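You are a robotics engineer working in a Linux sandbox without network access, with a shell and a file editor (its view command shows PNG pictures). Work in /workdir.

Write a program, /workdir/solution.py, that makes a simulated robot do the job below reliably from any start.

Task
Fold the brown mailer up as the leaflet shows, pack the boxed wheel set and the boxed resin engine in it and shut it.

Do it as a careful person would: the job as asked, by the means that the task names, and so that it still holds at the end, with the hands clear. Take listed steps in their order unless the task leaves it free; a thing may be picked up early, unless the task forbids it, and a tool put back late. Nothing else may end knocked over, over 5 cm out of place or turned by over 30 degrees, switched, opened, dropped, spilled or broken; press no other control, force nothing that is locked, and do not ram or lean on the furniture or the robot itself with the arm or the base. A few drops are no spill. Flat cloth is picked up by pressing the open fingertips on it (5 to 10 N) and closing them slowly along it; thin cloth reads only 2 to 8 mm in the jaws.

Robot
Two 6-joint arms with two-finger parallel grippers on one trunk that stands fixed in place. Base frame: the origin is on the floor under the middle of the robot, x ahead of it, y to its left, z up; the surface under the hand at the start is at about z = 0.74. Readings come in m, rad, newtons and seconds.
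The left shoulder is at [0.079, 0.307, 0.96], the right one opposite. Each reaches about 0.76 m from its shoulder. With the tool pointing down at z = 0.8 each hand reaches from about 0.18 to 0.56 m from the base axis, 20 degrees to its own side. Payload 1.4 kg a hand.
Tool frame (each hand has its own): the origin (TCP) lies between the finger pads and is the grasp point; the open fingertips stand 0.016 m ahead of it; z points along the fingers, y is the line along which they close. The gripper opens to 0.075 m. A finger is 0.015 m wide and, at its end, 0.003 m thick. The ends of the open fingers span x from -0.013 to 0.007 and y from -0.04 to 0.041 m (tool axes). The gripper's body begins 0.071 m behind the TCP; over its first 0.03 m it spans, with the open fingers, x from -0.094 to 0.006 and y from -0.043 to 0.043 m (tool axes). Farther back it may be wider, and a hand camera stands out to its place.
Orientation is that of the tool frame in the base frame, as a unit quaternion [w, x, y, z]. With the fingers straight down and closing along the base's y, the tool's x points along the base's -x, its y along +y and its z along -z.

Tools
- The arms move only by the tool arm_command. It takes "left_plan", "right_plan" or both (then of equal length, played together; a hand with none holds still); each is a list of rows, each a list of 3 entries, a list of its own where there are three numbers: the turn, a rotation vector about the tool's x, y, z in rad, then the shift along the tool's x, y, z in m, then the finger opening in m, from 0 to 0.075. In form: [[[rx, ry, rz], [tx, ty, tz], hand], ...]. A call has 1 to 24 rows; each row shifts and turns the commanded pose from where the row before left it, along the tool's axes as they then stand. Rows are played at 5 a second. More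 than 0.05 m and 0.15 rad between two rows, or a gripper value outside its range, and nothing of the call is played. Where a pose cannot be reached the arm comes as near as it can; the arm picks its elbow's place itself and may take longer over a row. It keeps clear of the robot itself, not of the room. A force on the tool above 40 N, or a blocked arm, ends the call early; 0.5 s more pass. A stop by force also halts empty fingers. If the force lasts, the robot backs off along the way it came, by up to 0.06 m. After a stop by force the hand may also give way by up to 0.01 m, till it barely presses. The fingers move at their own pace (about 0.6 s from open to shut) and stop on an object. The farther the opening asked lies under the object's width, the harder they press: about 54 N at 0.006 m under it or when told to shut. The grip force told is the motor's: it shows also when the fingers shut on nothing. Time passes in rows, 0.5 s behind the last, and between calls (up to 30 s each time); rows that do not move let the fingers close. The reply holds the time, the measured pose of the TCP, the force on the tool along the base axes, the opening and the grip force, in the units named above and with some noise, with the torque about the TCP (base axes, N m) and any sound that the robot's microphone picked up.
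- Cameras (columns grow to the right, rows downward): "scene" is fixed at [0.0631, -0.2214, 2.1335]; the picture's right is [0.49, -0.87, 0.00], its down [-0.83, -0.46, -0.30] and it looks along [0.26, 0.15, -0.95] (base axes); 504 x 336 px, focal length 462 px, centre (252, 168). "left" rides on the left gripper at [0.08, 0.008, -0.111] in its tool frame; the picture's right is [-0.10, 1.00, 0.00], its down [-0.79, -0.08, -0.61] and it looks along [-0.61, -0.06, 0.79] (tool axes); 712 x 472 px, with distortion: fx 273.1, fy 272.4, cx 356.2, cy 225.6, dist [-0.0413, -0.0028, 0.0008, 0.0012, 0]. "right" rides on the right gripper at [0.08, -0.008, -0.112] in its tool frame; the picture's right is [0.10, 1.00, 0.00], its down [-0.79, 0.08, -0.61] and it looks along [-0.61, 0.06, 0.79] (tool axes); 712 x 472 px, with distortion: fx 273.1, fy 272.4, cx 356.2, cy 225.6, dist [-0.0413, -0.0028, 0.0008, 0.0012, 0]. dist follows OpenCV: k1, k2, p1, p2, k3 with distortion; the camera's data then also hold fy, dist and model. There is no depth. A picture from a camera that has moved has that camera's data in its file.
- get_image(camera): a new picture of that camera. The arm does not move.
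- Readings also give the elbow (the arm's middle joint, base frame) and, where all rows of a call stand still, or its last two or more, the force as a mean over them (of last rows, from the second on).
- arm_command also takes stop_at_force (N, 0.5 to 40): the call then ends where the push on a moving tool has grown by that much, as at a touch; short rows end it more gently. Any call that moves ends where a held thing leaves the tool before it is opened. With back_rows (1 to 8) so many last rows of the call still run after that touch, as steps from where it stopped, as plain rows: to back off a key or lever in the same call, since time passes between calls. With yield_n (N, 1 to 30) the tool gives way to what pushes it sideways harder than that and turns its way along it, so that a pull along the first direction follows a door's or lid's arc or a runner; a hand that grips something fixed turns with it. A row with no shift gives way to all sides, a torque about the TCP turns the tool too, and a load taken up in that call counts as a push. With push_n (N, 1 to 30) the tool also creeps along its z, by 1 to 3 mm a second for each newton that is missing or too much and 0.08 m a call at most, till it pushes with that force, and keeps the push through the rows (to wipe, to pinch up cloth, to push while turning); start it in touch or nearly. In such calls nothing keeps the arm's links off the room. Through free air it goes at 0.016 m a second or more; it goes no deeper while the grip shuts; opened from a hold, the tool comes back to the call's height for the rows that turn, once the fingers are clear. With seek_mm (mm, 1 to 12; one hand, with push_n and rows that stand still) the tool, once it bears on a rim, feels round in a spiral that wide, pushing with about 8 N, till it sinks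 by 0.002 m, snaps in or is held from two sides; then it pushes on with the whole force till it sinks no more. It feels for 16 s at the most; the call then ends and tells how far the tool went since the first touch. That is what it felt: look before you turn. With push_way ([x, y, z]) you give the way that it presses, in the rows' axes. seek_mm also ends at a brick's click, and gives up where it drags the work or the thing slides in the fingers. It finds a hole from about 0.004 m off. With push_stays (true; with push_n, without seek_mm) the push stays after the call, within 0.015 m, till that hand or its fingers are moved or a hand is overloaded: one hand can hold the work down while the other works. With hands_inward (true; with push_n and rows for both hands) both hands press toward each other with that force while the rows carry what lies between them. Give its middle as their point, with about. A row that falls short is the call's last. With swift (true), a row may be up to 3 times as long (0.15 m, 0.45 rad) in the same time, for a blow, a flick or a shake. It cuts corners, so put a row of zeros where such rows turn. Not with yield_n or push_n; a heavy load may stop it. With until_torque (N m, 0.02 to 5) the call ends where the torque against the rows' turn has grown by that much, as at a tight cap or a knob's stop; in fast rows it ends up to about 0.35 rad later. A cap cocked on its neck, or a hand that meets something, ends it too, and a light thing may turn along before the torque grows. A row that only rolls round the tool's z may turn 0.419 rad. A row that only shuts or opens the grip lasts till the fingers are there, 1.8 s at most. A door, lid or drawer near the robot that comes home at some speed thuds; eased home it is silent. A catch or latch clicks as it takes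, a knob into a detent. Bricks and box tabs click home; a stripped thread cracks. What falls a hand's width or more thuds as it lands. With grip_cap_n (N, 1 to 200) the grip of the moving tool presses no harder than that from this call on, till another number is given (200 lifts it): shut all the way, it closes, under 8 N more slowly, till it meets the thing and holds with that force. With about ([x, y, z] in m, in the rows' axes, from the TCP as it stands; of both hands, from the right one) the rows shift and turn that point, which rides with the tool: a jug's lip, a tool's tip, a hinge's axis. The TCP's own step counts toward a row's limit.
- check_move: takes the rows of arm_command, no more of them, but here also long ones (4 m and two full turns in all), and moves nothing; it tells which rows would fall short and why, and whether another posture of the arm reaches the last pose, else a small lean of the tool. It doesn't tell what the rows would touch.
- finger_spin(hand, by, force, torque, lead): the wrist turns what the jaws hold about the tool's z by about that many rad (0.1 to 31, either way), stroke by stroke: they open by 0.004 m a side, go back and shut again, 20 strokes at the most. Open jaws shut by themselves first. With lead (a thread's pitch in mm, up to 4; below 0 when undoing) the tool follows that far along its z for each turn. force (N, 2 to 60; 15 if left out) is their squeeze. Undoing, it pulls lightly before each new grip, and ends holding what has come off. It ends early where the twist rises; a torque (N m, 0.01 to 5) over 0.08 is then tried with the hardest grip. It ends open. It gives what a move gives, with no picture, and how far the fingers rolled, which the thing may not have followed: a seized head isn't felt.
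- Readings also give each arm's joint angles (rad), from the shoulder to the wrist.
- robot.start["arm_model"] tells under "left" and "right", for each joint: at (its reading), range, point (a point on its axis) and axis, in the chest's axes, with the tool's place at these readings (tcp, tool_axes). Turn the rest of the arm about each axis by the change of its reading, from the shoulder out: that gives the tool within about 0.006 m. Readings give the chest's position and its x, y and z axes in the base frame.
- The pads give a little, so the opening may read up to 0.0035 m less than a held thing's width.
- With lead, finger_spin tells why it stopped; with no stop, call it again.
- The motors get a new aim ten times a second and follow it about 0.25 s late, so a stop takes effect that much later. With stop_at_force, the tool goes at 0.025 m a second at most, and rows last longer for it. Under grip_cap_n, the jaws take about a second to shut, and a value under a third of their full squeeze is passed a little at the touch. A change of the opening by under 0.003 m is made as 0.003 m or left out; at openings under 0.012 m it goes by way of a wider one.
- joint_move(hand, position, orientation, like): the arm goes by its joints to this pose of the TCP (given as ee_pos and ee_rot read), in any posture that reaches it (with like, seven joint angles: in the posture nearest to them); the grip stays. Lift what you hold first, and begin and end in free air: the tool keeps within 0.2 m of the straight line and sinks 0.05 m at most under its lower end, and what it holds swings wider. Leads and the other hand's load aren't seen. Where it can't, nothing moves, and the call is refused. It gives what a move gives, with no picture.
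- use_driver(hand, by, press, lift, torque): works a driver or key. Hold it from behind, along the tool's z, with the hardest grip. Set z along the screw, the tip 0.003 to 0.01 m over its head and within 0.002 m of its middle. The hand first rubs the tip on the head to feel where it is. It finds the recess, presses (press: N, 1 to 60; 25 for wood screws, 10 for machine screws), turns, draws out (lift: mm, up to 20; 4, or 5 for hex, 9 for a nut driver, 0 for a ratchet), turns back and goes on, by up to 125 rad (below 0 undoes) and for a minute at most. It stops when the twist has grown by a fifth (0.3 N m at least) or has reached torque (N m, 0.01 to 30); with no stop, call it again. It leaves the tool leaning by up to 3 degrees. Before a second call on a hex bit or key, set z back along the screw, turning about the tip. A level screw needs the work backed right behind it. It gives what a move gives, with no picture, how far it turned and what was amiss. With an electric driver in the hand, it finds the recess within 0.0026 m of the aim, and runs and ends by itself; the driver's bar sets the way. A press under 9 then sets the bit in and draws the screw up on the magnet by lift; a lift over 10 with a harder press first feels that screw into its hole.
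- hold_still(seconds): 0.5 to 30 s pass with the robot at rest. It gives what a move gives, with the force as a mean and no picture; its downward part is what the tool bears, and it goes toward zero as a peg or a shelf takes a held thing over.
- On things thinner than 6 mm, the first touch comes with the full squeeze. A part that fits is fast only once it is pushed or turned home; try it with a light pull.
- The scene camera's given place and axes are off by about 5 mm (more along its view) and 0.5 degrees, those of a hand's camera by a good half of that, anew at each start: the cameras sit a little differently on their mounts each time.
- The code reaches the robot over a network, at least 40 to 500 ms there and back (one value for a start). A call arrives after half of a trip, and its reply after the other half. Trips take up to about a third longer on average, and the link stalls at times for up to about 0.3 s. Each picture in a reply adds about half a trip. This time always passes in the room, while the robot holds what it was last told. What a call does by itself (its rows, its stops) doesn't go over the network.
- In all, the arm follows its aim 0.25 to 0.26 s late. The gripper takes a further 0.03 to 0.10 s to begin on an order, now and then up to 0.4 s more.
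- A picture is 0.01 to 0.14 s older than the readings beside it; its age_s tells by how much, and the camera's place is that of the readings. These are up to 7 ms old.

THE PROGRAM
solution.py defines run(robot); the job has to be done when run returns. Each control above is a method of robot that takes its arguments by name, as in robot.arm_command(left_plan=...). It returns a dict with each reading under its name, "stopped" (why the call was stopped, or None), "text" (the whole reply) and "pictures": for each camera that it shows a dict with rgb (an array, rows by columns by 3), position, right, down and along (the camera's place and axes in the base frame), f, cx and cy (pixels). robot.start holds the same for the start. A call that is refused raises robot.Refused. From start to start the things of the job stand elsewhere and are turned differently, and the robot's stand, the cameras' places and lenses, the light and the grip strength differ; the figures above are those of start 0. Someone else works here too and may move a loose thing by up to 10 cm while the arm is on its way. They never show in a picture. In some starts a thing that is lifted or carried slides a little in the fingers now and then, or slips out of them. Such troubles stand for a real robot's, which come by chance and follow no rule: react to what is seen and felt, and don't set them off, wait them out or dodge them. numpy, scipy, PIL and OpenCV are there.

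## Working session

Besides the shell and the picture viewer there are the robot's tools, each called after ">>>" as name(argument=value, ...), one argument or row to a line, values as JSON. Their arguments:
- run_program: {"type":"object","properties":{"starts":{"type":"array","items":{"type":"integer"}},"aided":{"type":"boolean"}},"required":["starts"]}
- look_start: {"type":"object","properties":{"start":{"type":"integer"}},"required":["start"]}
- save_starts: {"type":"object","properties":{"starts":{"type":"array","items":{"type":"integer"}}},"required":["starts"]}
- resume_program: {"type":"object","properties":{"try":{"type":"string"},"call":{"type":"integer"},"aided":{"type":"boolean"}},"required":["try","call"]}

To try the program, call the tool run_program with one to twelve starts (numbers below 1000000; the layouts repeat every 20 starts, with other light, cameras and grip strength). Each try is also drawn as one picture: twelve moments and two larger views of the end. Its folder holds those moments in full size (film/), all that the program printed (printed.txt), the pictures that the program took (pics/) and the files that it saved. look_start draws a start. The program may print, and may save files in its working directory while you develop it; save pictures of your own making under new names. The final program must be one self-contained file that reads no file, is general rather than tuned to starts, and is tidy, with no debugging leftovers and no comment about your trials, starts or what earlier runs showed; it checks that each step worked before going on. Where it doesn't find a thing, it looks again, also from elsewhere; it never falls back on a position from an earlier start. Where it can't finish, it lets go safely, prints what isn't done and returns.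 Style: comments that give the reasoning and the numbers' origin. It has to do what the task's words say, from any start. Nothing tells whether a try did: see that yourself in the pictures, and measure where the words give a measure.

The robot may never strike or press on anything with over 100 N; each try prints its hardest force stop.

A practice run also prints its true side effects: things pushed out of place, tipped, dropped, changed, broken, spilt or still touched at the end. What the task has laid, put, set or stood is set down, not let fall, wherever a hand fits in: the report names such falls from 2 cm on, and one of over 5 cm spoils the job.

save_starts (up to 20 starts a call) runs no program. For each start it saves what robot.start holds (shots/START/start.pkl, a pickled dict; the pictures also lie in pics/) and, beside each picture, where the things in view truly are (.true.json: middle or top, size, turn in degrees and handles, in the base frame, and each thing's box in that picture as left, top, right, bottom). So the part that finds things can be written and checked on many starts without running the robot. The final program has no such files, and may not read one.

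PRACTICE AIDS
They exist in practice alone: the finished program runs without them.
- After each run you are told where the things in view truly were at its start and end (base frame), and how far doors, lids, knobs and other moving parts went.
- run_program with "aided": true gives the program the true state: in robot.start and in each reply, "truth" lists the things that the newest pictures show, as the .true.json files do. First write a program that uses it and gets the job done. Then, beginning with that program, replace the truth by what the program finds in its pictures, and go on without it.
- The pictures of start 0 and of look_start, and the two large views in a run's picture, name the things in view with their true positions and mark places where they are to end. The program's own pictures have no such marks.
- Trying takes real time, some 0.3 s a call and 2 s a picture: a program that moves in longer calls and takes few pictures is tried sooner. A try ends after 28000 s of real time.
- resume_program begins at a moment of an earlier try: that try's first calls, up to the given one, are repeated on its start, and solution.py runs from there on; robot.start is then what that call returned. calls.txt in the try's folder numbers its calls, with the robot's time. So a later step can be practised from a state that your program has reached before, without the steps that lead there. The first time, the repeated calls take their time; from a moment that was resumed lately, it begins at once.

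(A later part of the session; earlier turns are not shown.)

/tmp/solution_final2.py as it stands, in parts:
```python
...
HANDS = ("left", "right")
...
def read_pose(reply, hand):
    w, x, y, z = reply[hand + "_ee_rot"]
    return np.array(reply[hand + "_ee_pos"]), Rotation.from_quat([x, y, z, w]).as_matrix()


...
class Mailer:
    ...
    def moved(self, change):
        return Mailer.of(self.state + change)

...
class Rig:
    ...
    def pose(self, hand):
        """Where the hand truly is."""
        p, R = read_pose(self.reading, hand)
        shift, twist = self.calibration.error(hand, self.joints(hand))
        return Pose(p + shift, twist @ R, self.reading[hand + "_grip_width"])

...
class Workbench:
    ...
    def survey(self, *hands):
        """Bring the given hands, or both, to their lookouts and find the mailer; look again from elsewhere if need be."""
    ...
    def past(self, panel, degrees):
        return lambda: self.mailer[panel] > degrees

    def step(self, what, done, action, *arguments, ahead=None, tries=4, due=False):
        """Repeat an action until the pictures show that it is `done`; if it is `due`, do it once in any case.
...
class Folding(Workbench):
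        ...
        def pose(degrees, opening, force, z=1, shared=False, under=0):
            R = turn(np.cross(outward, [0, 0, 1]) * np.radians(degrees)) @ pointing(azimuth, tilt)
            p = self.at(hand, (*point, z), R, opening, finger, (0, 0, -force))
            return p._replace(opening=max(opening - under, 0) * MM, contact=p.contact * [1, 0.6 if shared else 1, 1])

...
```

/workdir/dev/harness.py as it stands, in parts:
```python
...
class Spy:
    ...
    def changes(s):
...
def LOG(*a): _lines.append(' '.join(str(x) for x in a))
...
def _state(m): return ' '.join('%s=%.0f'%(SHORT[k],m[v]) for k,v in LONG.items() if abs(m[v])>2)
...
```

```bash
cd /workdir && cat dev/harness.py dev/mk.py dev/seq.py; ls runs/103_start234 runs/104_start234; ls runs/103_start234/pics | wc -l; tail -60 runs/104_start234/log.txt | cut -c1-260
```

```text
# ---- development harness
import pickle, base64, time, traceback
np.set_printoptions(precision=1,suppress=True,linewidth=220)
SHORT={'front wall':'F','back wall':'B','lid':'L','tuck flap':'T'}
LONG={'front wall':'front','back wall':'back','lid':'lid','tuck flap':'flap'}
for _h in HANDS:
    for _a,_b,_c in(('front ear','fe','front ear'),('back ear','be','back ear'),('outer wall','o','outer'),('wall top','t','top'),('inner wall','i','inner'),('lid wing','w','wing')):
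        SHORT[_h+' '+_a]=_h[0]+_b; LONG[_h+' '+_a]=_h+' '+_c
class Spy:
    def __init__(s,robot,n=0):
        s._r=robot; s.start=robot.start; s.Refused=robot.Refused; s.n=n; s.log=[]; s.truth=robot.start.get('truth'); s.rig=None; s.job=None; s.verbose=False; s.prev={}
    def true_mailer(s):
        return s.prev
    def changes(s):
        out=[]
        for t in s.truth or []:
            n=t['name']
            if n=='brown mailer': k,v='M',(round(t['centre'][0]*1000),round(t['centre'][1]*1000),round(t['centre'][2]*1000-741),round(t['yaw']+90),t['tilt'])
            elif n.startswith('boxed'): k,v=n[6:11],(round(t['centre'][0]*1000),round(t['centre'][1]*1000),round(t['centre'][2]*1000-749),round(t['yaw']),t['tilt'])
            elif 'now' in t and n[13:] in SHORT: k,v=SHORT[n[13:]],round(t['now'])
            else: continue
            if s.prev.get(k,0)!=v: out.append(f'{k}={v}'.replace(' ',''))
            s.prev[k]=v
        T={t['name'][13:]:t for t in s.truth or []}
        for k,wall,sg in(('B','back',1),('F','front',-1)):
            ears=[T[n] for n in T if n.endswith(wall+' ear')]
            if wall+' wall' not in T and ears and 'M' in s.prev:
                M=s.prev['M']; t=ears[0]; c=rot('z',M[3]).T@(np.array(t['centre'])*1000-[M[0],M[1],741+M[2]])
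                if len(ears)>1: c2=rot('z',M[3]).T@(np.array(ears[1]['centre'])*1000-[M[0],M[1],741+M[2]])
                a=lambda c,t:np.degrees(np.arctan2(c[2],sg*c[0]-56.5)-np.arctan2(25*np.sin(np.radians(t['now'])),30))
                v=round(a(c,t) if len(ears)<2 else (a(c,t)+a(c2,ears[1]))/2)
                if abs(v-s.prev.get(k,0))>4: out.append(f'{k}~{v}'); s.prev[k]=v
        return ' '.join(out)
    def __getattr__(s,name):
        def call(**kw):
            r=getattr(s._r,name)(**kw); s.n+=1; s.truth=r.get('truth')
            ex={k:v for k,v in r.items() if not k.startswith(('left_','right_','chest','text','time','truth','pictures','taken','stops so','stopped in','head')) and 'joints allow' not in k and v}
            ch=s.changes(); msg=''
            e=dict(n=s.n,name=name,r={k:v for k,v in r.items() if k!='pictures'},true=dict(s.prev))
            if name=='get_image':
                e.update(cam=kw['camera'],pic=r['pictures'][kw['camera']],reading={k:v for k,v in s.rig.reading.items() if k!='pictures'},x=s.rig.calibration.x.copy()); msg='pic '+kw['camera']
                if getattr(s.job,'mailer',None) is not None: e['state']=s.job.mailer.state.copy()
            elif 'left_ee_pos' in r and s.rig:
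                s.rig.reading=r; m=getattr(s.job,'mailer',None)
                for h in HANDS:
                    if h+'_plan' in kw and m is not None:
                        p,R,g,*_=s.rig.pose(h); f=lambda v:','.join('%.0f'%x for x in v); mir=np.array([1,SIDE[h],1])
                        tips=[m.axes.T@(p+R@[0.004,k*SIDE[h]*g/2,0.016]-m.origin)*1000*mir for k in((-1,1) if g>0.006 else (0,))]
                        msg+=' %s %s F%s%s'%(h[0].upper(),'|'.join(map(f,tips)),','.join('%.1f'%x for x in m.axes.T@s.rig.force(h)*mir),' g%.0f/%.0f'%(g*1000,r[h+'_grasp_force']) if g>0.0005 else '')
                msg=msg.replace(', ',',')
                e['poses']={h:tuple(s.rig.pose(h)) for h in HANDS}; e['cmd']=dict(s.rig.command); e['aim']={h:tuple(a) for h,a in s.rig.aim.items()}
                if m is not None: e['state']=m.state.copy()
            s.log.append(e)
            if s.verbose or ex: LOG(s.n,msg,ch,ex or '')
            return r
        return call
_lines=[]
def LOG(*a): _lines.append(' '.join(str(x) for x in a))
def ckpt(job,name):
    spy=job.rig.robot; job.rig.robot=None
    def st(o):
        if isinstance(o,(Rig,Calibration,Arm,Mailer)): return ('__obj__',type(o).__name__,st(o.__dict__))
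        if isinstance(o,Pose): return tuple(o)
        if isinstance(o,(View,Item,Fit)): return None
        if isinstance(o,dict): return {k:st(v) for k,v in o.items() if k!='pictures'}
        return o
    pickle.dump((spy.n,spy.prev,st(job.__dict__)),open(f'ck_{name}.pkl','wb')); job.rig.robot=spy
    LOG('CKPT',name,spy.n)
def restore(o):
    if isinstance(o,tuple) and len(o)==3 and isinstance(o[0],str) and o[0]=='__obj__':
        x=object.__new__(globals()[o[1]]); x.__dict__.update(restore(o[2]))
        if o[1]=='Rig': x.__dict__.setdefault('slack',{h:np.zeros(6) for h in HANDS}); x.__dict__.setdefault('carrying',False); x.__dict__.setdefault('clicks',0)
        return x
    if isinstance(o,dict): return {k:restore(v) for k,v in o.items()}
    return o
def run(robot):
    if STATE:
        n,prev,d=pickle.loads(base64.b64decode(STATE)); spy=Spy(robot,n); spy.prev=prev
        job=object.__new__(Job); job.__dict__.update(restore(d)); job.rig.robot=spy; job.rig.aim={h:Pose(*a) for h,a in job.rig.aim.items()}
    else:
        spy=Spy(robot); job=Job(spy)
    spy.rig=job.rig; spy.job=job
    try: experiment(job,spy)
    except Exception as x: LOG([(f.name,f.line[:60]) for f in traceback.extract_tb(x.__traceback__)[1:]],repr(x)); print('EXC')
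    ckpt(job,'end')
    pickle.dump(spy.log,open('log.pkl','wb')); open('log.txt','w').write('\n'.join(_lines)+'\n')
def thing(spy,name):
    t=[t for t in spy.truth if t['name']==name]; return t[0] if t else None
def sync(job,spy):
    m=np.array(spy.prev['M'],float); m=np.array([m[0]/1000,m[1]/1000,np.radians(m[3])])
    if not hasattr(job,'off'): job.off=job.mailer.state[:3]-m
    job.mailer.state[:3]=m+job.off
    for k,v in SHORT.items():
        if v in spy.prev: job.mailer[LONG[k]]=spy.prev[v]
def _state(m): return ' '.join('%s=%.0f'%(SHORT[k],m[v]) for k,v in LONG.items() if abs(m[v])>2)
KEYS=['x','y','a']+[[SHORT[k] for k,v in LONG.items() if v==n][0] for n in NAMES[1:]]
def _true(job):
    spy=job.rig.robot; m=np.array(spy.prev['M'],float); m=np.array([m[0]/1000,m[1]/1000,np.radians(m[3])])
    if not hasattr(job,'off'): job.off=job.mailer.state[:3]-m
    t=Mailer(*(m+job.off))
    for k,v in SHORT.items(): t[LONG[k]]=spy.prev.get(v,0)
    return t
_track0,_locate0=Job.track,Job.locate
def _track(job):
    spy=job.rig.robot; before=job.seen.state.copy(); ok=_track0(job); f=_FOUND[0]
    spy.log[-1].update(before=before,latched=set(job.latched),found=f.state.copy())
    flag='' if ok and f.support>0.66 else ' s%.2f'%f.support
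    if 'M' in spy.prev:
        t=_true(job); d=(f.state-t.state)*np.r_[1000,1000,[57.3]*17]
        for h in 'lr': d[KEYS.index(h+'i')]+=d[KEYS.index(h+'t')]; d[KEYS.index(h+'t')]=0
        flag+=''.join(' %s%+.0f'%(k,x) for k,x,l in zip(KEYS,d,[4.5,4.5,2.5]+[8]*16) if abs(x)>l)
        LOG('  M',spy.prev['M'],_state(t)+('|'+flag[1:] if flag else ''))
    else: LOG('  M',(round(f.state[0]*1000),round(f.state[1]*1000),round(f.state[2]*57.3)),_state(Mailer.of(f.state))+('|'+flag[1:] if flag else ''))
    return ok
def _locate(job,kind):
    it=_locate0(job,kind); LOG('  item',kind.name[:5],job.rig.robot.prev.get(kind.name[:5],(round(it.origin[0]*1000),round(it.origin[1]*1000)))); return it
def _note(job,what): ckpt(job,str(job.rig.robot.n)); _lines[-1]='STEP %d %s t=%.0f'%(job.rig.robot.n,what,job.rig.reading['time'])
Job.track=_track; Job.locate=_locate

_step0,_solve0,_FOUND=Job.step,Sighting.solve,[None]
def _solve(s): _FOUND[0]=_solve0(s); return _FOUND[0]
def _step(job,what,done,action,*a,**k):
    if getattr(job,'resuming',False): k['due']=False
    def act(*a):
        job.note(what)
        try: action(*a)
        except Trouble as t: LOG('TROUBLE',t); raise
    return _step0(job,what,done,act,*a,**k)
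def _note2(job,what): job.resuming=False; _note(job,what)
Job.step=_step; Job.note=_note2; Job.doubts=0; Sighting.solve=_solve
# mk.py x1 [RUN CKPT [CALL]]: CALL moves the checkpoint's arm state to that call of the same run
import sys,glob,base64,pickle
import numpy as np
src=''.join(open(f).read() for f in sorted(glob.glob('/workdir/src/*.py')))
st=''
if len(sys.argv)>2:
    d=sorted(glob.glob(f'/workdir/runs/{sys.argv[2]}{"" if "_" in sys.argv[2] else "_*"}'))[-1]; b=open(f'{d}/ck_{sys.argv[3]}.pkl','rb').read()
    if len(sys.argv)>4:
        _,_,J=pickle.loads(b); n=int(sys.argv[4]); L=pickle.load(open(d+'/log.pkl','rb')); e=[e for e in L if e['n']<=n and 'cmd' in e][-1]; R=J['rig'][2]
        R['reading']=e['r']; R['command']=e['cmd']; R['aim']=e.get('aim') or {h:(*e['poses'][h][:2],0 if e['r'][h+'_grasp_force']>3 else e['poses'][h][2]) for h in e['poses']}
        if 'state' in e: J['mailer'][2]['state']=e['state']
        b=pickle.dumps((n,e['true'],J))
    st=base64.b64encode(b).decode(); print(d,pickle.loads(b)[0])
out=src+'\n'+open('/workdir/dev/harness.py').read()+f'\nSTATE={st!r}\n'+open('/workdir/dev/'+sys.argv[1]+'.py').read()
compile(out,'solution.py','exec'); open('/workdir/solution.py','w').write(out)
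# seq.py RUNDIR CAM FROM TO : crops of the hand pictures, counted from the end
import sys, glob, json, numpy as np, cv2
r,cam,a,b=sys.argv[1],sys.argv[2],int(sys.argv[3]),int(sys.argv[4])
key=lambda f:int(f.split('/')[-1].split('_')[0])
fs=sorted(glob.glob(f'/workdir/runs/{r}/pics/*_{cam}.png'),key=key)[a:b or None]; T=[]
for f in fs:
    d=json.load(open(f[:-4]+'.json')); im=cv2.imread(f)
    c=np.array((0.41,0,0.82))-d['position']; z=max(c@d['along'],0.05)
    u=np.clip(d['cx']+d['f']*(c@d['right'])/z,0,711); v=np.clip(d['cy']+d['f']*(c@d['down'])/z,0,471)
    half=int(min(230,0.15*d['f']/z))
    im=cv2.copyMakeBorder(im,300,300,300,300,cv2.BORDER_CONSTANT); u=int(u)+300; v=int(v)+300
    t=np.uint8(255*(cv2.resize(im[v-half:v+half,u-half:u+half][::-1,::-1],(250,250),interpolation=cv2.INTER_CUBIC)/255)**0.8)
    cv2.putText(t,str(key(f)),(4,240),0,0.55,(0,0,255),2); T.append(t)
while len(T)%6: T.append(T[0]*0)
cv2.imwrite('/tmp/seq.png',np.vstack([np.hstack(T[i:i+6]) for i in range(0,len(T),6)]))
runs/103_start234:
calls.txt
film
film.png
pics
printed.txt
solution.py

runs/104_start234:
calls.txt
ck_105.pkl
ck_115.pkl
ck_128.pkl
ck_139.pkl
ck_151.pkl
ck_163.pkl
ck_173.pkl
ck_183.pkl
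ck_193.pkl
ck_203.pkl
ck_213.pkl
ck_224.pkl
ck_238.pkl
ck_252.pkl
ck_264.pkl
ck_282.pkl
ck_296.pkl
ck_310.pkl
ck_324.pkl
ck_335.pkl
ck_382.pkl
ck_409.pkl
ck_416.pkl
ck_42.pkl
ck_425.pkl
ck_444.pkl
ck_461.pkl
ck_478.pkl
ck_495.pkl
ck_512.pkl
ck_520.pkl
ck_533.pkl
ck_546.pkl
ck_553.pkl
ck_57.pkl
ck_71.pkl
ck_83.pkl
ck_95.pkl
ck_cal.pkl
ck_end.pkl
film
film.png
log.pkl
log.txt
pics
printed.txt
solution.py
290
523  L -57,52,48 F-0.5,0.9,-7.5 g2/52 M=(389,-1,1,2,0) wheel=(393,33,4,-179,0) 
524  R 18,125,106|78,125,110 F0.3,-0.0,-0.2 g60/0  
525  R 47,58,106|58,58,107 F0.5,-1.7,0.1 g11/1 M=(389,0,1,2,0) resin=(396,-32,3,3,0) rw=165 li=87 
526  R 47,58,106|58,58,107 F0.5,-1.7,0.1 g11/2  
527  R 17,83,104|75,83,108 F-0.4,0.6,0.3 g58/0 rw=97 L=0 
528  R 18,169,104|76,168,109 F-0.1,0.7,0.5 g58/0 rw=94 B=90 
529  L -68,51,86|-42,51,86 F0.2,-0.9,-0.8 g25/0 M=(389,0,0,2,0) wheel=(393,33,3,-179,0) 
530  L -68,171,101|-43,171,101 F0.0,-1.0,-0.9 g25/0  
531  L -50,210,241 F0.1,0.4,-0.5 R -49,211,239 F-0.9,0.6,0.9  
532 pic left  
533 pic right  
  M (389, 0, 0, 2, 0) F=90 B=90 T=85 lfe=90 lbe=90 lo=90 lt=93 li=87 lw=62 rfe=90 rbe=90 ro=90 rt=93 ri=86 rw=94
STEP 533 fold the left wing in t=1116
534  L -78,425,183 F-0.0,-0.1,0.1 R -70,52,88|-45,52,88 F-0.1,-0.7,-0.5 g25/0  
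535  R -59,51,49 F-0.2,0.8,0.8 g2/52 M=(387,-1,1,1,0) wheel=(392,33,4,-179,0) resin=(394,-33,3,3,0) 
536  R -59,52,47 F-0.5,1.0,-7.2 g2/52 M=(388,-1,0,1,0) wheel=(392,33,3,-179,0) ri=87 
537  L 21,124,107|81,124,108 F0.1,0.1,0.1 g60/0 M=(388,0,0,1,0) resin=(394,-32,3,3,0) 
538  L 45,58,103|57,58,103 F-0.2,-0.3,0.4 g11/2 M=(388,-1,1,1,0) wheel=(392,33,4,-179,0) resin=(394,-33,3,3,0) lw=163 L=1 
539  L 46,58,103|57,58,103 F-0.2,-0.2,0.4 g11/2  
540  L 21,83,107|79,83,109 F-0.3,0.1,-0.1 g58/0 M=(388,-1,0,1,0) wheel=(392,33,3,-179,0) lw=97 L=-1 
541  L 20,170,107|78,170,109 F-1.0,0.4,0.2 g58/0 lw=93 
542  R -69,51,85|-44,51,84 F-0.1,-0.2,-0.0 g25/0  
543  R -72,169,99|-46,169,99 F0.0,0.5,0.9 g25/0  
544  L -49,211,240 F-0.1,-0.2,-0.2 R -49,210,241 F-0.1,0.0,-0.2  
545 pic left  
546 pic right  
  M (388, -1, 0, 1, 0) F=90 B=90 T=85 lfe=90 lbe=90 lo=90 lt=93 li=87 lw=93 rfe=90 rbe=90 ro=90 rt=93 ri=87 rw=94|rw+8
STEP 546 lower the lid t=1145
547  L 80,1,207 F-0.4,0.1,0.2 R -99,418,184 F0.1,-0.1,-0.4  
548  L 16,-2,150 F-0.6,-0.6,-2.7 M=(380,-1,0,1,0) wheel=(385,33,3,-179,0) resin=(387,-33,3,3,0) L=26 B=91 
549  L -17,-1,104 F-1.4,0.2,-1.9 L=60 
550  L 24,-1,203 F-0.1,0.1,0.1 M=(378,-1,0,1,0) wheel=(383,32,3,-180,0) resin=(385,-34,3,3,0) L=31 
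551  L -49,209,239 F-0.7,0.4,0.9 R -49,210,239 F-0.1,0.3,0.4  
552 pic left  
553 pic right  
  M (378, -1, 0, 1, 0) F=90 B=91 L=31 T=85 lfe=90 lbe=90 lo=90 lt=93 li=87 lw=93 rfe=90 rbe=90 ro=90 rt=93 ri=87 rw=94
STEP 553 tuck the lid in t=1164
554  L -44,-1,180|27,-1,202 F0.2,0.1,0.5 g75/0 R -85,415,185 F0.1,-0.0,-0.8  
555  L -60,-1,93|4,-1,104 F-0.2,0.1,-2.1 g65/1 wheel=(384,32,3,-180,0) T=90 L=53 
556  L -43,0,82|-3,0,100 F1.3,0.2,-1.8 g44/0 M=(379,-1,0,1,0) wheel=(385,32,3,-180,0) resin=(386,-34,3,3,0) T=115 L=60 
557  L -43,0,61|-9,0,88 F0.9,0.1,-3.3 g44/2 wheel=(384,32,3,-180,0) resin=(386,-34,3,2,0) T=117 L=70 
558  R -50,210,241 F0.2,-0.1,-0.6  
559 pic left  
560 pic right  
  M (379, -1, 0, 1, 0) F=90 B=91 L=70 T=117 lfe=90 lbe=90 lo=90 lt=93 li=87 lw=93 rfe=90 rbe=90 ro=90 rt=93 ri=87 rw=94
561  L -55,0,74|-8,0,84 F0.1,0.1,-2.1 g48/0 T=103 L=72 
562  L -70,-1,69|-6,-1,82 F-1.5,0.3,-0.9 g66/0 M=(378,-1,0,1,0) wheel=(384,33,3,-179,0) resin=(385,-34,3,3,0) T=102 L=73 
563  L -78,-1,66|-13,-1,78 F-1.0,0.4,-2.2 g66/0 M=(373,0,0,1,0) wheel=(379,33,3,-179,0) resin=(381,-33,3,3,0) T=100 L=77 
564  L -80,-1,55|-16,-0,67 F-0.9,0.8,-2.5 g66/0 M=(372,0,0,1,0) wheel=(378,33,3,-179,0) resin=(380,-33,3,3,0) T=93 L=87 F=89 
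565  L -83,-0,50|-17,-0,60 F-0.5,0.1,-14.4 g66/1 M=(371,0,0,1,0) T=89 L=91 
566  L -81,-1,51|-17,-1,62 F-0.4,0.2,-6.8 g66/1  
567  L -80,-0,52|-15,0,63 F-0.5,0.1,-0.4 g66/0  
568  L -79,0,52|-15,0,63 F-0.5,-0.1,0.9 g66/0 T=88 
569  L -80,0,152|-16,0,163 F0.2,0.2,-0.1 g66/0  
570  L -51,209,239 F-0.6,0.2,0.7 R -50,209,241 F-0.1,0.3,-0.1  
571 pic left  
572 pic right  
  M (371, 0, 0, 1, 0) F=89 B=91 L=91 T=88 lfe=90 lbe=90 lo=90 lt=93 li=87 lw=93 rfe=90 rbe=90 ro=90 rt=93 ri=87 rw=94
573  L -64,425,180 F-0.4,-0.3,2.5 R -79,417,184 F-0.1,0.2,-0.0  
CKPT end 573
```

```bash
cd /workdir && cat src/c_rig.py; cat dev/x1.py; wc -l runs/103_start234/calls.txt; tail -130 runs/103_start234/calls.txt | cut -c1-110 | awk '{printf "%s | ", $0} NR%3==0{print ""}'
```

```text
# --------------------------------------------------------------------------- moving

class Trouble(Exception):
    """A move did not work; the step may be tried again."""


class Failure(Exception):
    """A step did not work in spite of new tries."""


class Pose(NamedTuple):
    """TCP, tool axes and opening of a hand, and the force (N) to push with at `contact` (tool frame)."""
    p: np.ndarray
    R: np.ndarray
    opening: float
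    push: np.ndarray = np.zeros(3)
    contact: np.ndarray = np.zeros(3)

    def toward(self, other, share):
        """Part of the way to another pose, with the contact point going in a straight line."""
        p, _, opening, push, contact = (a + share * (b - a) for a, b in zip(self, other))
        R = self.R @ turn(share * rotvec(self.R.T @ other.R))
        return Pose(p + (self.R + share * (other.R - self.R) - R) @ contact, R, opening, push, contact)

    def rows_to(self, other, step):
        """Rows needed at `step` m a row. Turn, opening and push keep pace; 0.13 rad stays under a row's limit."""
        return max(np.linalg.norm(other.p - self.p) / step, abs(other.opening - self.opening) / (2 * step),
                   np.linalg.norm(rotvec(self.R.T @ other.R)) / min(0.13, 10 * step),
                   np.linalg.norm(other.push - self.push) / min(4, 700 * step))


class Rig:
    """The two arms, moved by their true poses in the base frame."""

    # Corners of the hand in the tool frame: fingertips, palm and camera.
    OUTLINE = np.array([(x, s * y, z) for s in (-1, 1) for x, y, z in
                        ((4, 40, 16), (6, 55, -71), (-94, 55, -71), (105, 22, -102), (105, 22, -138))]) * MM

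    def __init__(self, robot):
        self.robot, self.reading = robot, robot.start
        chest = np.array(robot.start["chest position"])
        self.arms = {h: Arm(robot.start["arm_model"][h], chest) for h in HANDS}
        self.calibration = Calibration(self.arms)
        self.command = {h: read_pose(robot.start, h) for h in HANDS}   # what the robot was last told
        self.aim = {h: Pose(*self.command[h], OPEN) for h in HANDS}    # where that should truly bring the hands
        self.slack = {h: np.zeros(6) for h in HANDS}                   # the part of the command that makes up for friction
        self.carrying = False                                          # whether an item is on its way in a hand
        self.clicks = 0                                                # how many calls have heard a click

    def joints(self, hand):
        return np.array(self.reading[hand + "_joint angles"])[Arm.JOINTS]

    def pose(self, hand):
        """Where the hand truly is."""
        p, R = read_pose(self.reading, hand)
        shift, twist = self.calibration.error(hand, self.joints(hand))
        return Pose(p + shift, twist @ R, self.reading[hand + "_grip_width"])

    def force(self, hand):
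        """The force with which the contact point pushes, from how far the soft joints are bent."""
        arm, (p, R) = self.arms[hand], read_pose(self.reading, hand)
        q = arm.inverse(p, R, self.joints(hand))[0]
        bent = arm.inverse(*self.command[hand], q)[0] - q - self.slack[hand]
        return np.linalg.lstsq((arm.jacobian(q, p + R @ self.aim[hand].contact)[:3] / Arm.STIFFNESS).T, bent, rcond=None)[0]

    def look(self, camera):
        picture, arm = self.robot.get_image(camera=camera)["pictures"][camera], ()
        if camera in HANDS:
            arm = self.joints(camera), read_pose(self.reading, camera), self.reading[camera + "_grip_width"]
        view = View(camera, picture, *arm)
        view.correct(self.calibration.basis(view)[0] @ self.calibration.x)
        return view

    def ease(self, hand, poses):
        """Least room that the poses leave: degrees to a joint's end, or mm to the table or the robot's own body."""
        arm, q, least = self.arms[hand], Arm.USUAL, np.inf
        for p, R, opening, push, contact in poses:
            table = (p + self.OUTLINE[self.OUTLINE[:, 2] < 0] @ R.T)[:, 2] - TABLE
            q = arm.inverse(p, R, q)[0]
            shift, twist = self.calibration.error(hand, q)
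            q, miss = arm.inverse(p - shift, twist.T @ R, q)
            led = arm.lead(q, p - shift + R @ contact, push)
            p, R, _, _ = arm.forward(led)
            # The elbow is kept well bent and the wrist from lining up; the robot keeps out of x < 0.15, z < 0.88.
            ends = np.degrees(np.minimum(led - arm.limits[:, 0], arm.limits[:, 1] - led)) - [0, 0, 20, 0, 10, 0]
            x, _, z = (p + self.OUTLINE @ R.T).T
            body = np.where(z > 0.88, np.hypot(np.maximum(x - 0.15, 0), z - 0.88), x - 0.15) - 0.015
            least = min(least, ends.min() - 3 * miss / MM, body.min() / MM, table.min() / MM)
        return least

    def plan(self, paths, step):
        """Commanded poses, row by row, that lead each hand through its poses; None if out of reach."""
        rows = {h: [] for h in paths}
        q, last = {h: self.joints(h) for h in paths}, dict(self.aim)
        slack = dict(self.slack)
        for goals in zip(*paths.values()):
            goals = dict(zip(paths, goals))
            count = 1 + int(max(last[h].rows_to(goal, step) for h, goal in goals.items()))
            for (h, goal), i in itertools.product(goals.items(), range(count)):
                p, R, opening, push, contact = last[h].toward(goal, (i + 1) / count)
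                before = q[h]
                for _ in range(2):
                    shift, twist = self.calibration.error(h, q[h])
                    q[h], miss = self.arms[h].inverse(p - shift, twist.T @ R, q[h])
                # Fast rows are in free air, where the nearest pose will do.
                if miss > (0.03 if step > 0.014 else 0.01):
                    return None
                if rows[h]:
                    slack[h] = np.clip(slack[h] + 2 * (q[h] - before), -Arm.DRAG, Arm.DRAG)
                led = self.arms[h].lead(q[h] + slack[h], p - shift + R @ contact, push)
                rows[h].append(Pose(*self.arms[h].forward(led)[:2], opening))
            last.update(goals)
        self.slack = slack
        return rows

    def move(self, step=0.03, rest=0, squeeze=None, **paths):
        """Lead the named hands through a pose or a list of poses, by at most `step` m a row.

        `rest` rows more let the soft arms and the fingers arrive; `squeeze` caps the grip (N) from now on."""
        paths = {h: path if isinstance(path, list) else [path] for h, path in paths.items()}
        longest = max(map(len, paths.values()))
        paths = {h: path + path[-1:] * (longest - len(path)) for h, path in paths.items()}
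        poses = self.plan(paths, step)
        if poses is None:
            raise Trouble("a pose is out of reach")
        self.aim.update({h: path[-1] for h, path in paths.items()})
        self.play({h: rows + rows[-1:] * rest for h, rows in poses.items()}, squeeze)
        if step >= 0.02:
            for hand in paths:
                self.trim(hand)

    def trim(self, hand):
        """Rows are relative, so the command is known only by reckoning; in free air the readings correct it."""
        arm, reckoned = self.arms[hand], Pose(*self.command[hand], 0)
        q = arm.inverse(*read_pose(self.reading, hand), self.joints(hand))[0]
        seen = Pose(*arm.forward(q + self.slack[hand])[:2], 0)
        if np.linalg.norm(seen.p - reckoned.p) < 0.02:
            self.command[hand] = reckoned.toward(seen, 0.4)[:2]

    def sweep(self, most, step=0.01, **paths):
        """Move against a load: each leg pushes with the force felt on the last one, up to `most` N."""
        for goals in zip(*paths.values()):
            loaded = {h: goal._replace(push=goal.push + limited(self.force(h), most)) for h, goal in zip(paths, goals)}
            self.move(step, **loaded)

    def play(self, poses, squeeze):
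        """Send commanded poses, 24 to a call."""
        options = {"grip_cap_n": squeeze} if squeeze else {}
        while any(poses.values()):
            # After a stop the command starts again at the measured pose, so the way back may need several rows.
            now = {h: Pose(*self.command[h], poses[h][0].opening) for h in poses}
            count = int(max(now[h].rows_to(poses[h][0], 0.04) for h in poses))
            poses = {h: [now[h].toward(rows[0], (i + 1) / (count + 1)) for i in range(count)] + rows
                     for h, rows in poses.items()}
            plans = {h + "_plan": [self.row(h, *pose[:3]) for pose in rows[:24]] for h, rows in poses.items()}
            self.reading, options = self.robot.arm_command(**plans, **options), {}
            self.clicks += "click" in self.reading.get("heard", "")
            stop = self.reading["stopped"]
            short = {key.split()[0]: why for key, why in self.reading.items() if "out of reach" in key}
            played = int(re.search(r"\d+", stop or max(short.values(), default="24")).group())
            if stop:
                held = {h: Pose(*self.command[h], self.aim[h].opening) for h in HANDS}
                self.command = {h: read_pose(self.reading, h) for h in HANDS}
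                # Card that swings between the fingers counts as a lost thing; that is no reason to give up.
                if "held thing left" not in stop or self.carrying:
                    raise Trouble(f"a move ended early: {stop}")
                length = max(map(len, poses.values()))
                poses, played = {h: poses.get(h, [held[h]] * length) for h in HANDS}, played - 1
            elif short:
                # The call ends at a row that falls short, and the command stays where the arm got to.
                for h, rows in poses.items():
                    before, after = ([now[h]] + rows)[played - 1:played + 1]
                    why = short.get(h, "by 0 m and 0 rad")
                    shift, angle = map(float, re.search(r"by (\S+) m and (\S+) rad", why).groups())
                    missing = max(shift / (np.linalg.norm(after.p - before.p) + 1e-6),
                                  angle / (np.linalg.norm(rotvec(before.R.T @ after.R)) + 1e-6))
                    self.command[h] = after.toward(before, min(missing, 1))[:2]
                if played <= count:
                    raise Trouble(f"a move fell short: {max(short.values())}")
            poses = {h: rows[played:] for h, rows in poses.items()}

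    def unwind(self, hand, pose):
        """Go by the joints to a pose in the usual posture, where rows cannot lead the arm there."""
        like = np.insert(self.arms[hand].inverse(pose.p, pose.R, Arm.USUAL)[0], 2, 0)
        orientation = np.roll(Rotation.from_matrix(pose.R).as_quat(), 1)
        with suppress(self.robot.Refused):
            self.reading = self.robot.joint_move(hand=hand, position=pose.p.tolist(), orientation=orientation.tolist(),
                                                 like=like.tolist())
            self.command[hand], self.aim[hand] = pose[:2], self.pose(hand)

    def row(self, hand, p, R, opening):
        p0, R0 = self.command[hand]
        self.command[hand] = p, R
        return [rotvec(R0.T @ R).tolist(), (R0.T @ (p - p0)).tolist(), float(np.clip(opening, 0, OPEN))]


def experiment(job,spy):
    spy.verbose=True
    if job.mailer is None:
        job.calibrate()
        if 'M' in spy.prev: _true(job)
        ckpt(job,'cal')
    else:
        job.__dict__.setdefault('latched',{h for h in HANDS if job.mailer[h+' top']>76}); job.resuming=True; job.seen=job.mailer.moved(0); job.survey()
    if getattr(job,'flat',None) is None: job.prepare()
    if job.mailer['left wing']<40: job.fold(); job.pack()
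    job.shut()
641 runs/103_start234/calls.txt
512 1070.3 s arm_command | 513 1073.0 s arm_command | 514 1073.2 s get_image | 
515 1073.3 s get_image | 516 1076.8 s arm_command | 517 1079.7 s arm_command | 
518 1080.9 s arm_command | 519 1084.7 s arm_command | 520 1090.2 s arm_command | 
521 1091.5 s arm_command | 522 1093.3 s arm_command | 523 1094.6 s arm_command | 
524 1097.0 s arm_command | 525 1098.7 s arm_command | 526 1101.0 s arm_command | 
527 1101.1 s get_image | 528 1101.3 s get_image | 529 1105.0 s arm_command | 
530 1107.7 s arm_command | 531 1109.1 s arm_command | 532 1112.7 s arm_command | 
533 1118.5 s arm_command | 534 1119.7 s arm_command | 535 1121.6 s arm_command | 
536 1122.9 s arm_command | 537 1125.3 s arm_command | 538 1127.0 s arm_command | 
539 1129.2 s arm_command | 540 1129.4 s get_image | 541 1129.5 s get_image | 
542 1133.7 s arm_command | 543 1139.2 s arm_command | 544 1143.0 s arm_command | 
545 1146.1 s arm_command | 546 1148.7 s arm_command | 547 1148.9 s get_image | 
548 1149.0 s get_image | 549 1153.1 s arm_command | 550 1158.3 s arm_command | 
551 1161.9 s arm_command | 552 1162.9 s arm_command | 553 1165.3 s arm_command | 
554 1167.7 s arm_command | 555 1168.0 s get_image | 556 1168.2 s get_image | 
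557 1169.5 s arm_command | 558 1171.1 s arm_command | 559 1172.8 s arm_command | 
560 1176.4 s arm_command | 561 1178.5 s arm_command | 562 1181.1 s arm_command | 
563 1181.3 s get_image | 564 1181.5 s get_image | 565 1185.6 s arm_command | 
566 1189.9 s arm_command | 567 1193.8 s arm_command | 568 1195.6 s arm_command | 
569 1198.2 s arm_command | 570 1198.5 s get_image | 571 1198.7 s get_image | 
572 1200.5 s arm_command | 573 1202.1 s arm_command | 574 1203.8 s arm_command | 
575 1207.5 s arm_command | 576 1209.6 s arm_command | 577 1212.2 s arm_command | 
578 1212.3 s get_image | 579 1212.5 s get_image | 580 1216.6 s arm_command | 
581 1221.0 s arm_command | 582 1224.8 s arm_command | 583 1226.7 s arm_command | 
584 1229.4 s arm_command | 585 1229.5 s get_image | 586 1229.8 s get_image | 
587 1233.0 s arm_command | 588 1234.0 s arm_command | 589 1235.1 s arm_command | 
590 1236.2 s arm_command | 591 1239.8 s arm_command | 592 1241.0 s arm_command | 
593 1246.5 s arm_command | 594 1249.2 s arm_command | 595 1251.0 s arm_command | 
596 1253.7 s arm_command | 597 1253.8 s get_image | 598 1254.0 s get_image | 
599 1258.2 s arm_command | 600 1262.1 s arm_command | 601 1266.5 s arm_command | 
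602 1268.2 s arm_command | 603 1270.8 s arm_command | 604 1271.0 s get_image | 
605 1271.2 s get_image | 606 1273.9 s arm_command | 607 1274.9 s arm_command | 
608 1276.1 s arm_command | 609 1277.1 s arm_command | 610 1280.8 s arm_command | 
611 1282.0 s arm_command | 612 1287.5 s arm_command | 613 1290.1 s arm_command | 
614 1292.1 s arm_command | 615 1294.8 s arm_command | 616 1295.1 s get_image | 
617 1295.3 s get_image | 618 1299.4 s arm_command | 619 1303.2 s arm_command | 
620 1307.9 s arm_command | 621 1310.1 s arm_command | 622 1312.8 s arm_command | 
623 1312.9 s get_image | 624 1313.1 s get_image | 625 1315.7 s arm_command | 
626 1316.9 s arm_command | 627 1317.9 s arm_command | 628 1319.0 s arm_command | 
629 1322.6 s arm_command | 630 1323.9 s arm_command | 631 1329.3 s arm_command | 
632 1332.0 s arm_command | 633 1333.8 s arm_command | 634 1336.5 s arm_command | 
635 1336.6 s get_image | 636 1336.8 s get_image | 637 1338.7 s arm_command | 
638 1340.1 s arm_command | 639 1341.0 s arm_command | 640 1343.2 s arm_command | 
641 1345.4 s arm_command | 
```

```bash
cd /workdir && sed -n '/STEP 495/,/STEP 533/p' runs/104_start234/log.txt | cut -c1-200; grep -h -A9 "fold the tuck flap in" runs/09[5-7]*/log.txt | grep -E "T=1[0-9][0-9]|^  M" | sed -E 's/lfe.*//; s/wheel=[^ ]*//; s/resin=[^ ]*//' | cut -c1-130 | head -70
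```

```text
STEP 495 crease the tuck flap t=1026
496  L -71,51,88|-46,51,88 F0.3,-1.0,-0.9 g25/0 R -99,417,182 F-0.1,-0.3,0.9  
497  L -58,51,49 F-0.3,0.9,1.1 g2/52 M=(389,-1,1,2,0) wheel=(393,33,4,-179,0) resin=(395,-33,3,3,0) 
498  L -57,53,47 F-0.5,0.5,-7.7 g2/53  
499  R 40,55,237|80,55,237 F0.1,-0.1,0.2 g40/0  
500  R 41,30,205|81,30,204 F-0.1,0.6,0.5 g40/0 M=(389,-1,0,2,0) wheel=(393,33,3,-179,0) 
501  R 61,30,202 F-0.3,0.8,1.4 g2/51 M=(389,-1,1,2,0) wheel=(393,33,4,-179,0) 
502  R 66,31,175 F1.2,-0.9,-0.6 g2/52 M=(389,-1,0,2,0) wheel=(393,33,3,-179,0) resin=(396,-32,3,3,0) T=97 L=-12 B=85 
503  R 66,31,175 F1.2,-0.9,-0.6 g2/52  
504  R 40,32,192 F-0.2,-0.1,0.1 g2/52 M=(389,-1,1,1,0) wheel=(393,33,4,-179,0) resin=(395,-33,3,3,0) T=53 L=-1 B=89 
505  R 32,32,181|50,32,205 F0.3,0.2,0.1 g30/0  
506  R 4,61,251|22,61,275 F0.1,0.5,-0.1 g30/0  
507  R -100,417,182 F0.0,-0.0,0.6 M=(389,-1,0,1,0) wheel=(393,33,3,-179,0) 
508  L -69,49,85|-44,49,85 F-0.3,0.8,0.8 g25/0  
509  L -70,169,100|-45,169,100 F-0.3,0.7,0.8 g25/0  
510  L -50,211,241 F0.5,-0.4,-0.9 R -51,209,241 F-0.1,-0.1,-0.3  
511 pic left  
512 pic right  
  M (389, -1, 0, 1, 0) F=90 B=89 T=53 lfe=90 lbe=90 lo=90 lt=93 li=86 lw=62 rfe=90 rbe=90 ro=90 rt=93 ri=86 rw=63
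STEP 512 fold the tuck flap in t=1066
513  L -80,425,182 F-0.3,-0.3,1.5 R 42,5,224|104,5,256 F0.3,0.1,-0.4 g70/0  
514  R 29,5,151|44,5,155 F1.1,0.2,-5.3 g15/4 M=(389,-1,0,2,0) T=149 L=10 B=91 
515  R 29,5,151|44,5,155 F1.1,0.2,-5.3 g15/3  
516  R -8,6,198|55,5,227 F-0.3,-0.1,0.8 g70/0 T=85 L=2 
517  R -8,219,201|55,219,230 F0.3,0.0,-0.6 g70/0  
518  L -52,211,242 F1.2,-1.0,-1.8 R -50,211,238 F-0.3,0.3,0.8  
519 pic left  
520 pic right  
  M (389, -1, 0, 2, 0) F=90 B=91 T=85 lfe=90 lbe=90 lo=90 lt=93 li=86 lw=62 rfe=90 rbe=90 ro=90 rt=93 ri=86 rw=63
STEP 520 fold the right wing in t=1087
521  L -67,50,87|-42,50,87 F-0.1,0.7,0.7 g24/0 R -100,416,185 F0.1,0.1,-0.8  
522  L -57,50,49 F-0.4,1.5,1.6 g2/52  
523  L -57,52,48 F-0.5,0.9,-7.5 g2/52 M=(389,-1,1,2,0) wheel=(393,33,4,-179,0) 
524  R 18,125,106|78,125,110 F0.3,-0.0,-0.2 g60/0  
525  R 47,58,106|58,58,107 F0.5,-1.7,0.1 g11/1 M=(389,0,1,2,0) resin=(396,-32,3,3,0) rw=165 li=87 
526  R 47,58,106|58,58,107 F0.5,-1.7,0.1 g11/2  
527  R 17,83,104|75,83,108 F-0.4,0.6,0.3 g58/0 rw=97 L=0 
528  R 18,169,104|76,168,109 F-0.1,0.7,0.5 g58/0 rw=94 B=90 
529  L -68,51,86|-42,51,86 F0.2,-0.9,-0.8 g25/0 M=(389,0,0,2,0) wheel=(393,33,3,-179,0) 
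530  L -68,171,101|-43,171,101 F0.0,-1.0,-0.9 g25/0  
531  L -50,210,241 F0.1,0.4,-0.5 R -49,211,239 F-0.9,0.6,0.9  
532 pic left  
533 pic right  
  M (389, 0, 0, 2, 0) F=90 B=90 T=85 lfe=90 lbe=90 lo=90 lt=93 li=87 lw=62 rfe=90 rbe=90 ro=90 rt=93 ri=86 rw=94
STEP 533 fold the left wing in t=1116
483  R 23,3,151|44,3,158 F1.2,0.3,-6.2 g22/5 T=135 L=9 B=91 
  M (388, -5, 0, 1, 0) F=90 B=91 T=77 
504  R 23,4,149|43,4,155 F1.5,0.3,-5.5 g21/2 M=(388,-6,0,4,0) T=140 L=10 B=91 
  M (388, -6, 0, 4, 0) F=90 B=91 T=79 
524  R 21,4,148|42,5,154 F1.3,0.1,-5.4 g22/3 M=(379,2,1,1,0)  T=139 L=10 B=91 {'stopped': 'stopped in row 24 (right hand): the hel
525  L -74,425,181 F-0.1,-0.4,0.8 R 20,4,147|41,4,153 F1.2,0.2,-5.1 g22/2 M=(379,2,0,1,0)  T=140 
  M (379, 2, 0, 1, 0) F=90 B=91 T=81 
510  R 23,3,152|45,3,158 F1.6,-0.1,-6.3 g23/6 T=134 L=8 B=91 
  M (400, 3, 0, 1, 0) F=90 B=91 T=76 
501  R 21,5,145|42,5,151 F0.9,-0.1,-4.4 g22/3 M=(390,-5,0,-3,0)   T=140 L=11 lw=61 B=91 
  M (390, -4, 0, -3, 0) F=90 B=91 T=80 
509  R 25,4,152|47,4,159 F1.4,0.2,-6.3 g23/4  T=134 L=8 B=91 
  M (377, 1, 0, 1, 0) F=90 B=91 T=76 
508  R 24,4,150|46,4,157 F1.7,0.0,-6.1 g23/5  T=137 L=8 B=91 
  M (386, -12, 0, -1, 0) F=90 B=91 T=78 
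512  R 24,3,151|45,3,158 F1.5,0.0,-6.2 g23/6 T=136 L=8 B=91 
  M (393, -6, 0, 3, 0) F=90 B=91 T=78 
509  R 21,3,150|43,3,157 F1.7,0.2,-5.9 g23/5 T=134 L=10 B=91 
  M (397, -4, 0, 0, 0) F=90 B=91 T=77 
533  R 23,5,150|45,5,157 F1.5,-0.2,-5.8 g23/4 M=(400,-2,0,1,0) T=136 L=8 B=91 
  M (400, -2, 0, 1, 0) F=90 B=91 T=78 
515  R 24,5,147|43,5,153 F1.1,-0.3,-5.0 g20/4 M=(386,-14,1,-2,0)  T=144 L=10 B=91 {'stopped': 'stopped in row 24 (right hand): the
516  L -101,427,182 F0.0,-0.1,0.2 R 23,4,142|43,4,148 F0.3,0.1,-3.3 g21/2 M=(386,-14,0,-2,0)  T=147 
  M (386, -14, 0, -2, 0) F=90 B=91 T=83 
522  R 22,4,145|42,4,151 F0.9,0.1,-4.2 g21/3   T=146 L=10 B=91 
  M (393, -7, 0, 0, 0) F=90 B=91 T=84 
494  R 23,6,150|45,6,157 F1.3,-0.3,-5.4 g23/6 T=135 L=8 B=91 
  M (411, 9, 0, -1, 0) F=90 B=91 T=77 
509  R 22,3,150|43,3,157 F1.3,0.2,-5.7 g22/4  T=134 L=9 B=91 
  M (398, -8, 0, 1, 0) F=90 B=91 T=76 
519  R 24,4,146|43,4,152 F1.0,0.1,-4.5 g20/3 M=(394,-6,0,2,0)   T=143 L=10 B=91 
  M (394, -6, 0, 2, 0) F=90 B=91 T=82 
529  R 22,3,146|44,3,152 F1.0,-0.2,-4.7 g22/2   T=140 L=10 B=91 
  M (386, -7, 0, 0, 0) F=90 B=91 T=80 
521  R 23,4,151|43,4,157 F1.5,-0.0,-6.3 g21/5 T=137 L=9 B=91 
  M (378, -1, 0, 0, 0) F=90 B=91 T=78 
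521  R 24,4,151|44,4,157 F1.5,-0.3,-6.3 g21/6 M=(393,-9,1,1,0)  T=137 L=9 B=91 {'stopped': 'stopped in row 24 (right hand): the he
522  L -82,431,182 F0.0,-0.2,0.7 R 23,3,149|44,4,156 F1.2,0.1,-5.6 g21/5 M=(393,-9,0,1,0)  T=138 
  M (393, -9, 0, 1, 0) F=90 B=91 T=80 
510  R 24,3,149|46,3,156 F1.4,-0.1,-5.9 g23/6 T=136 L=9 B=91 {'head pan, tilt': [-0.098, 1.093]}
  M (383, -10, 0, 1, 0) F=90 B=91 T=78 
518  R 21,3,147|43,3,153 F1.4,0.2,-5.1 g22/3 M=(392,-12,0,-2,0)  T=139 L=10 B=91 
  M (392, -12, 0, -2, 0) F=90 B=91 T=79 
508  R 30,5,147|43,5,151 F1.0,0.1,-4.0 g14/3 M=(387,-7,0,3,0)   T=156 L=10 rw=62 B=91 
  M (387, -7, 0, 3, 0) F=90 B=91 T=90 
510  R 29,5,153|42,5,157 F1.8,0.2,-6.0 g14/7 M=(393,-8,1,3,0)   T=149 L=11 B=91 {'stopped': 'stopped in row 24 (right hand): the h
511  L -68,431,183 F0.1,-0.1,0.3 R 30,5,152|43,5,155 F1.7,0.1,-5.5 g13/6 M=(393,-8,0,3,0)  T=150 L=10 ri=87 
  M (393, -8, 0, 3, 0) F=90 B=91 T=87 
527  R 28,5,153|43,5,158 F1.9,0.0,-6.3 g16/5 M=(391,-5,0,1,0)  T=142 L=10 B=91 
  M (391, -5, 0, 1, 0) F=90 B=91 T=82 
511  R 28,5,152|43,5,156 F1.1,0.2,-5.7 g16/5 T=145 L=11 B=91 ri=87 
  M (395, -5, 0, 1, 0) F=90 B=91 T=83 
507  R 29,5,154|43,6,158 F1.5,-0.2,-6.2 g14/6 M=(402,-3,1,-2,0)   T=148 L=9 B=91 {'stopped': 'stopped in row 24 (right hand): the 
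508  L -107,421,184 F0.2,-0.2,-0.3 R 30,5,152|44,5,156 F1.5,-0.3,-5.7 g14/5 M=(402,-3,0,-2,0)  T=150 
  M (402, -3, 0, -2, 0) F=90 B=91 T=86 
490  R 29,5,151|44,5,156 F1.5,0.4,-5.4 g16/3 M=(391,-15,1,2,0)  T=147 L=10 B=91 li=87 ri=87 {'stopped': 'stopped in row 24 (right 
491  L -72,435,182 F0.0,-0.2,0.6 R 30,5,152|43,5,156 F1.4,0.5,-5.4 g14/6 T=151 {'stopped': 'stopped in row 1 (right hand): the hel
492  L -73,435,182 F0.0,-0.3,0.6 R 30,5,151|44,5,155 F1.2,0.3,-5.1 g14/4 M=(391,-15,0,2,0)  T=152 
535  R 28,4,152|42,4,156 F1.7,-0.1,-5.9 g15/6 M=(396,-7,0,-3,0)   T=148 L=10 B=91 
  M (395, -7, 0, -2, 0) F=90 B=91 T=85 
522  R 29,5,154|43,5,158 F1.4,-0.1,-6.5 g14/5 M=(387,0,1,-2,0)  T=148 L=10 B=91 ri=87 {'stopped': 'stopped in row 24 (right hand):
523  L -105,421,182 F-0.1,-0.4,0.9 R 31,5,153|44,5,157 F1.2,-0.0,-5.8 g14/4 M=(387,0,0,-2,0)  T=149 
  M (387, 0, 0, -2, 0) F=90 B=91 T=87 
529  R 28,5,150|41,5,154 F1.9,-0.5,-5.3 g14/5 T=151 L=10 B=91 
  M (395, -3, 0, 1, 0) F=90 B=91 T=86 
519  R 31,4,153|44,4,157 F1.5,0.0,-6.1 g14/4 M=(386,-11,1,-1,0)   T=151 L=10 B=91 {'stopped': 'stopped in row 24 (right hand): the
  M (385, -11, 0, -1, 0) F=90 B=91 T=88 
```

```bash
cd /workdir && cat > dev/x2.py <<'EOF'
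def adopt(job,spy):
    rig=job.rig; rig.reading=spy.start
    rig.command={h:read_pose(spy.start,h) for h in HANDS}; rig.slack={h:np.zeros(6) for h in HANDS}
    rig.aim={h:rig.pose(h) for h in HANDS}
    LOG('start',spy.changes())
    job.resuming=True; job.seen=job.mailer.moved(0); job.doubts=0
def experiment(job,spy):
    spy.verbose=True
    adopt(job,spy)
    job.survey(); LOG('est',_state(job.mailer),job.mailer.state[:3]*1000)
    job.step("tuck the lid in", job.past("lid", 78), job.tuck, "left", tries=1)
EOF
python3 dev/mk.py x2 104_start234 553; python3 dev/seq.py 103_start234 right -18 -6
```

```text
/workdir/runs/104_start234 553
```

View /tmp/seq.png

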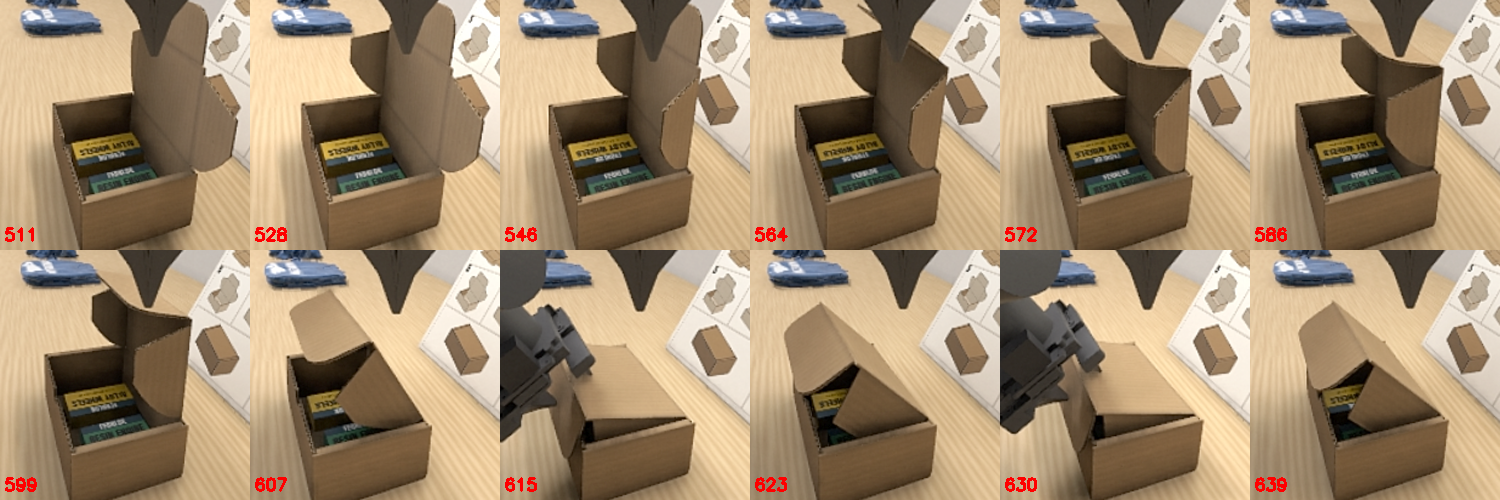

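>>> resume_program(
  try="103_start234",
  call=548,
  aided=true,
)

```text
start 234: the simulator could not run this start; take another
```

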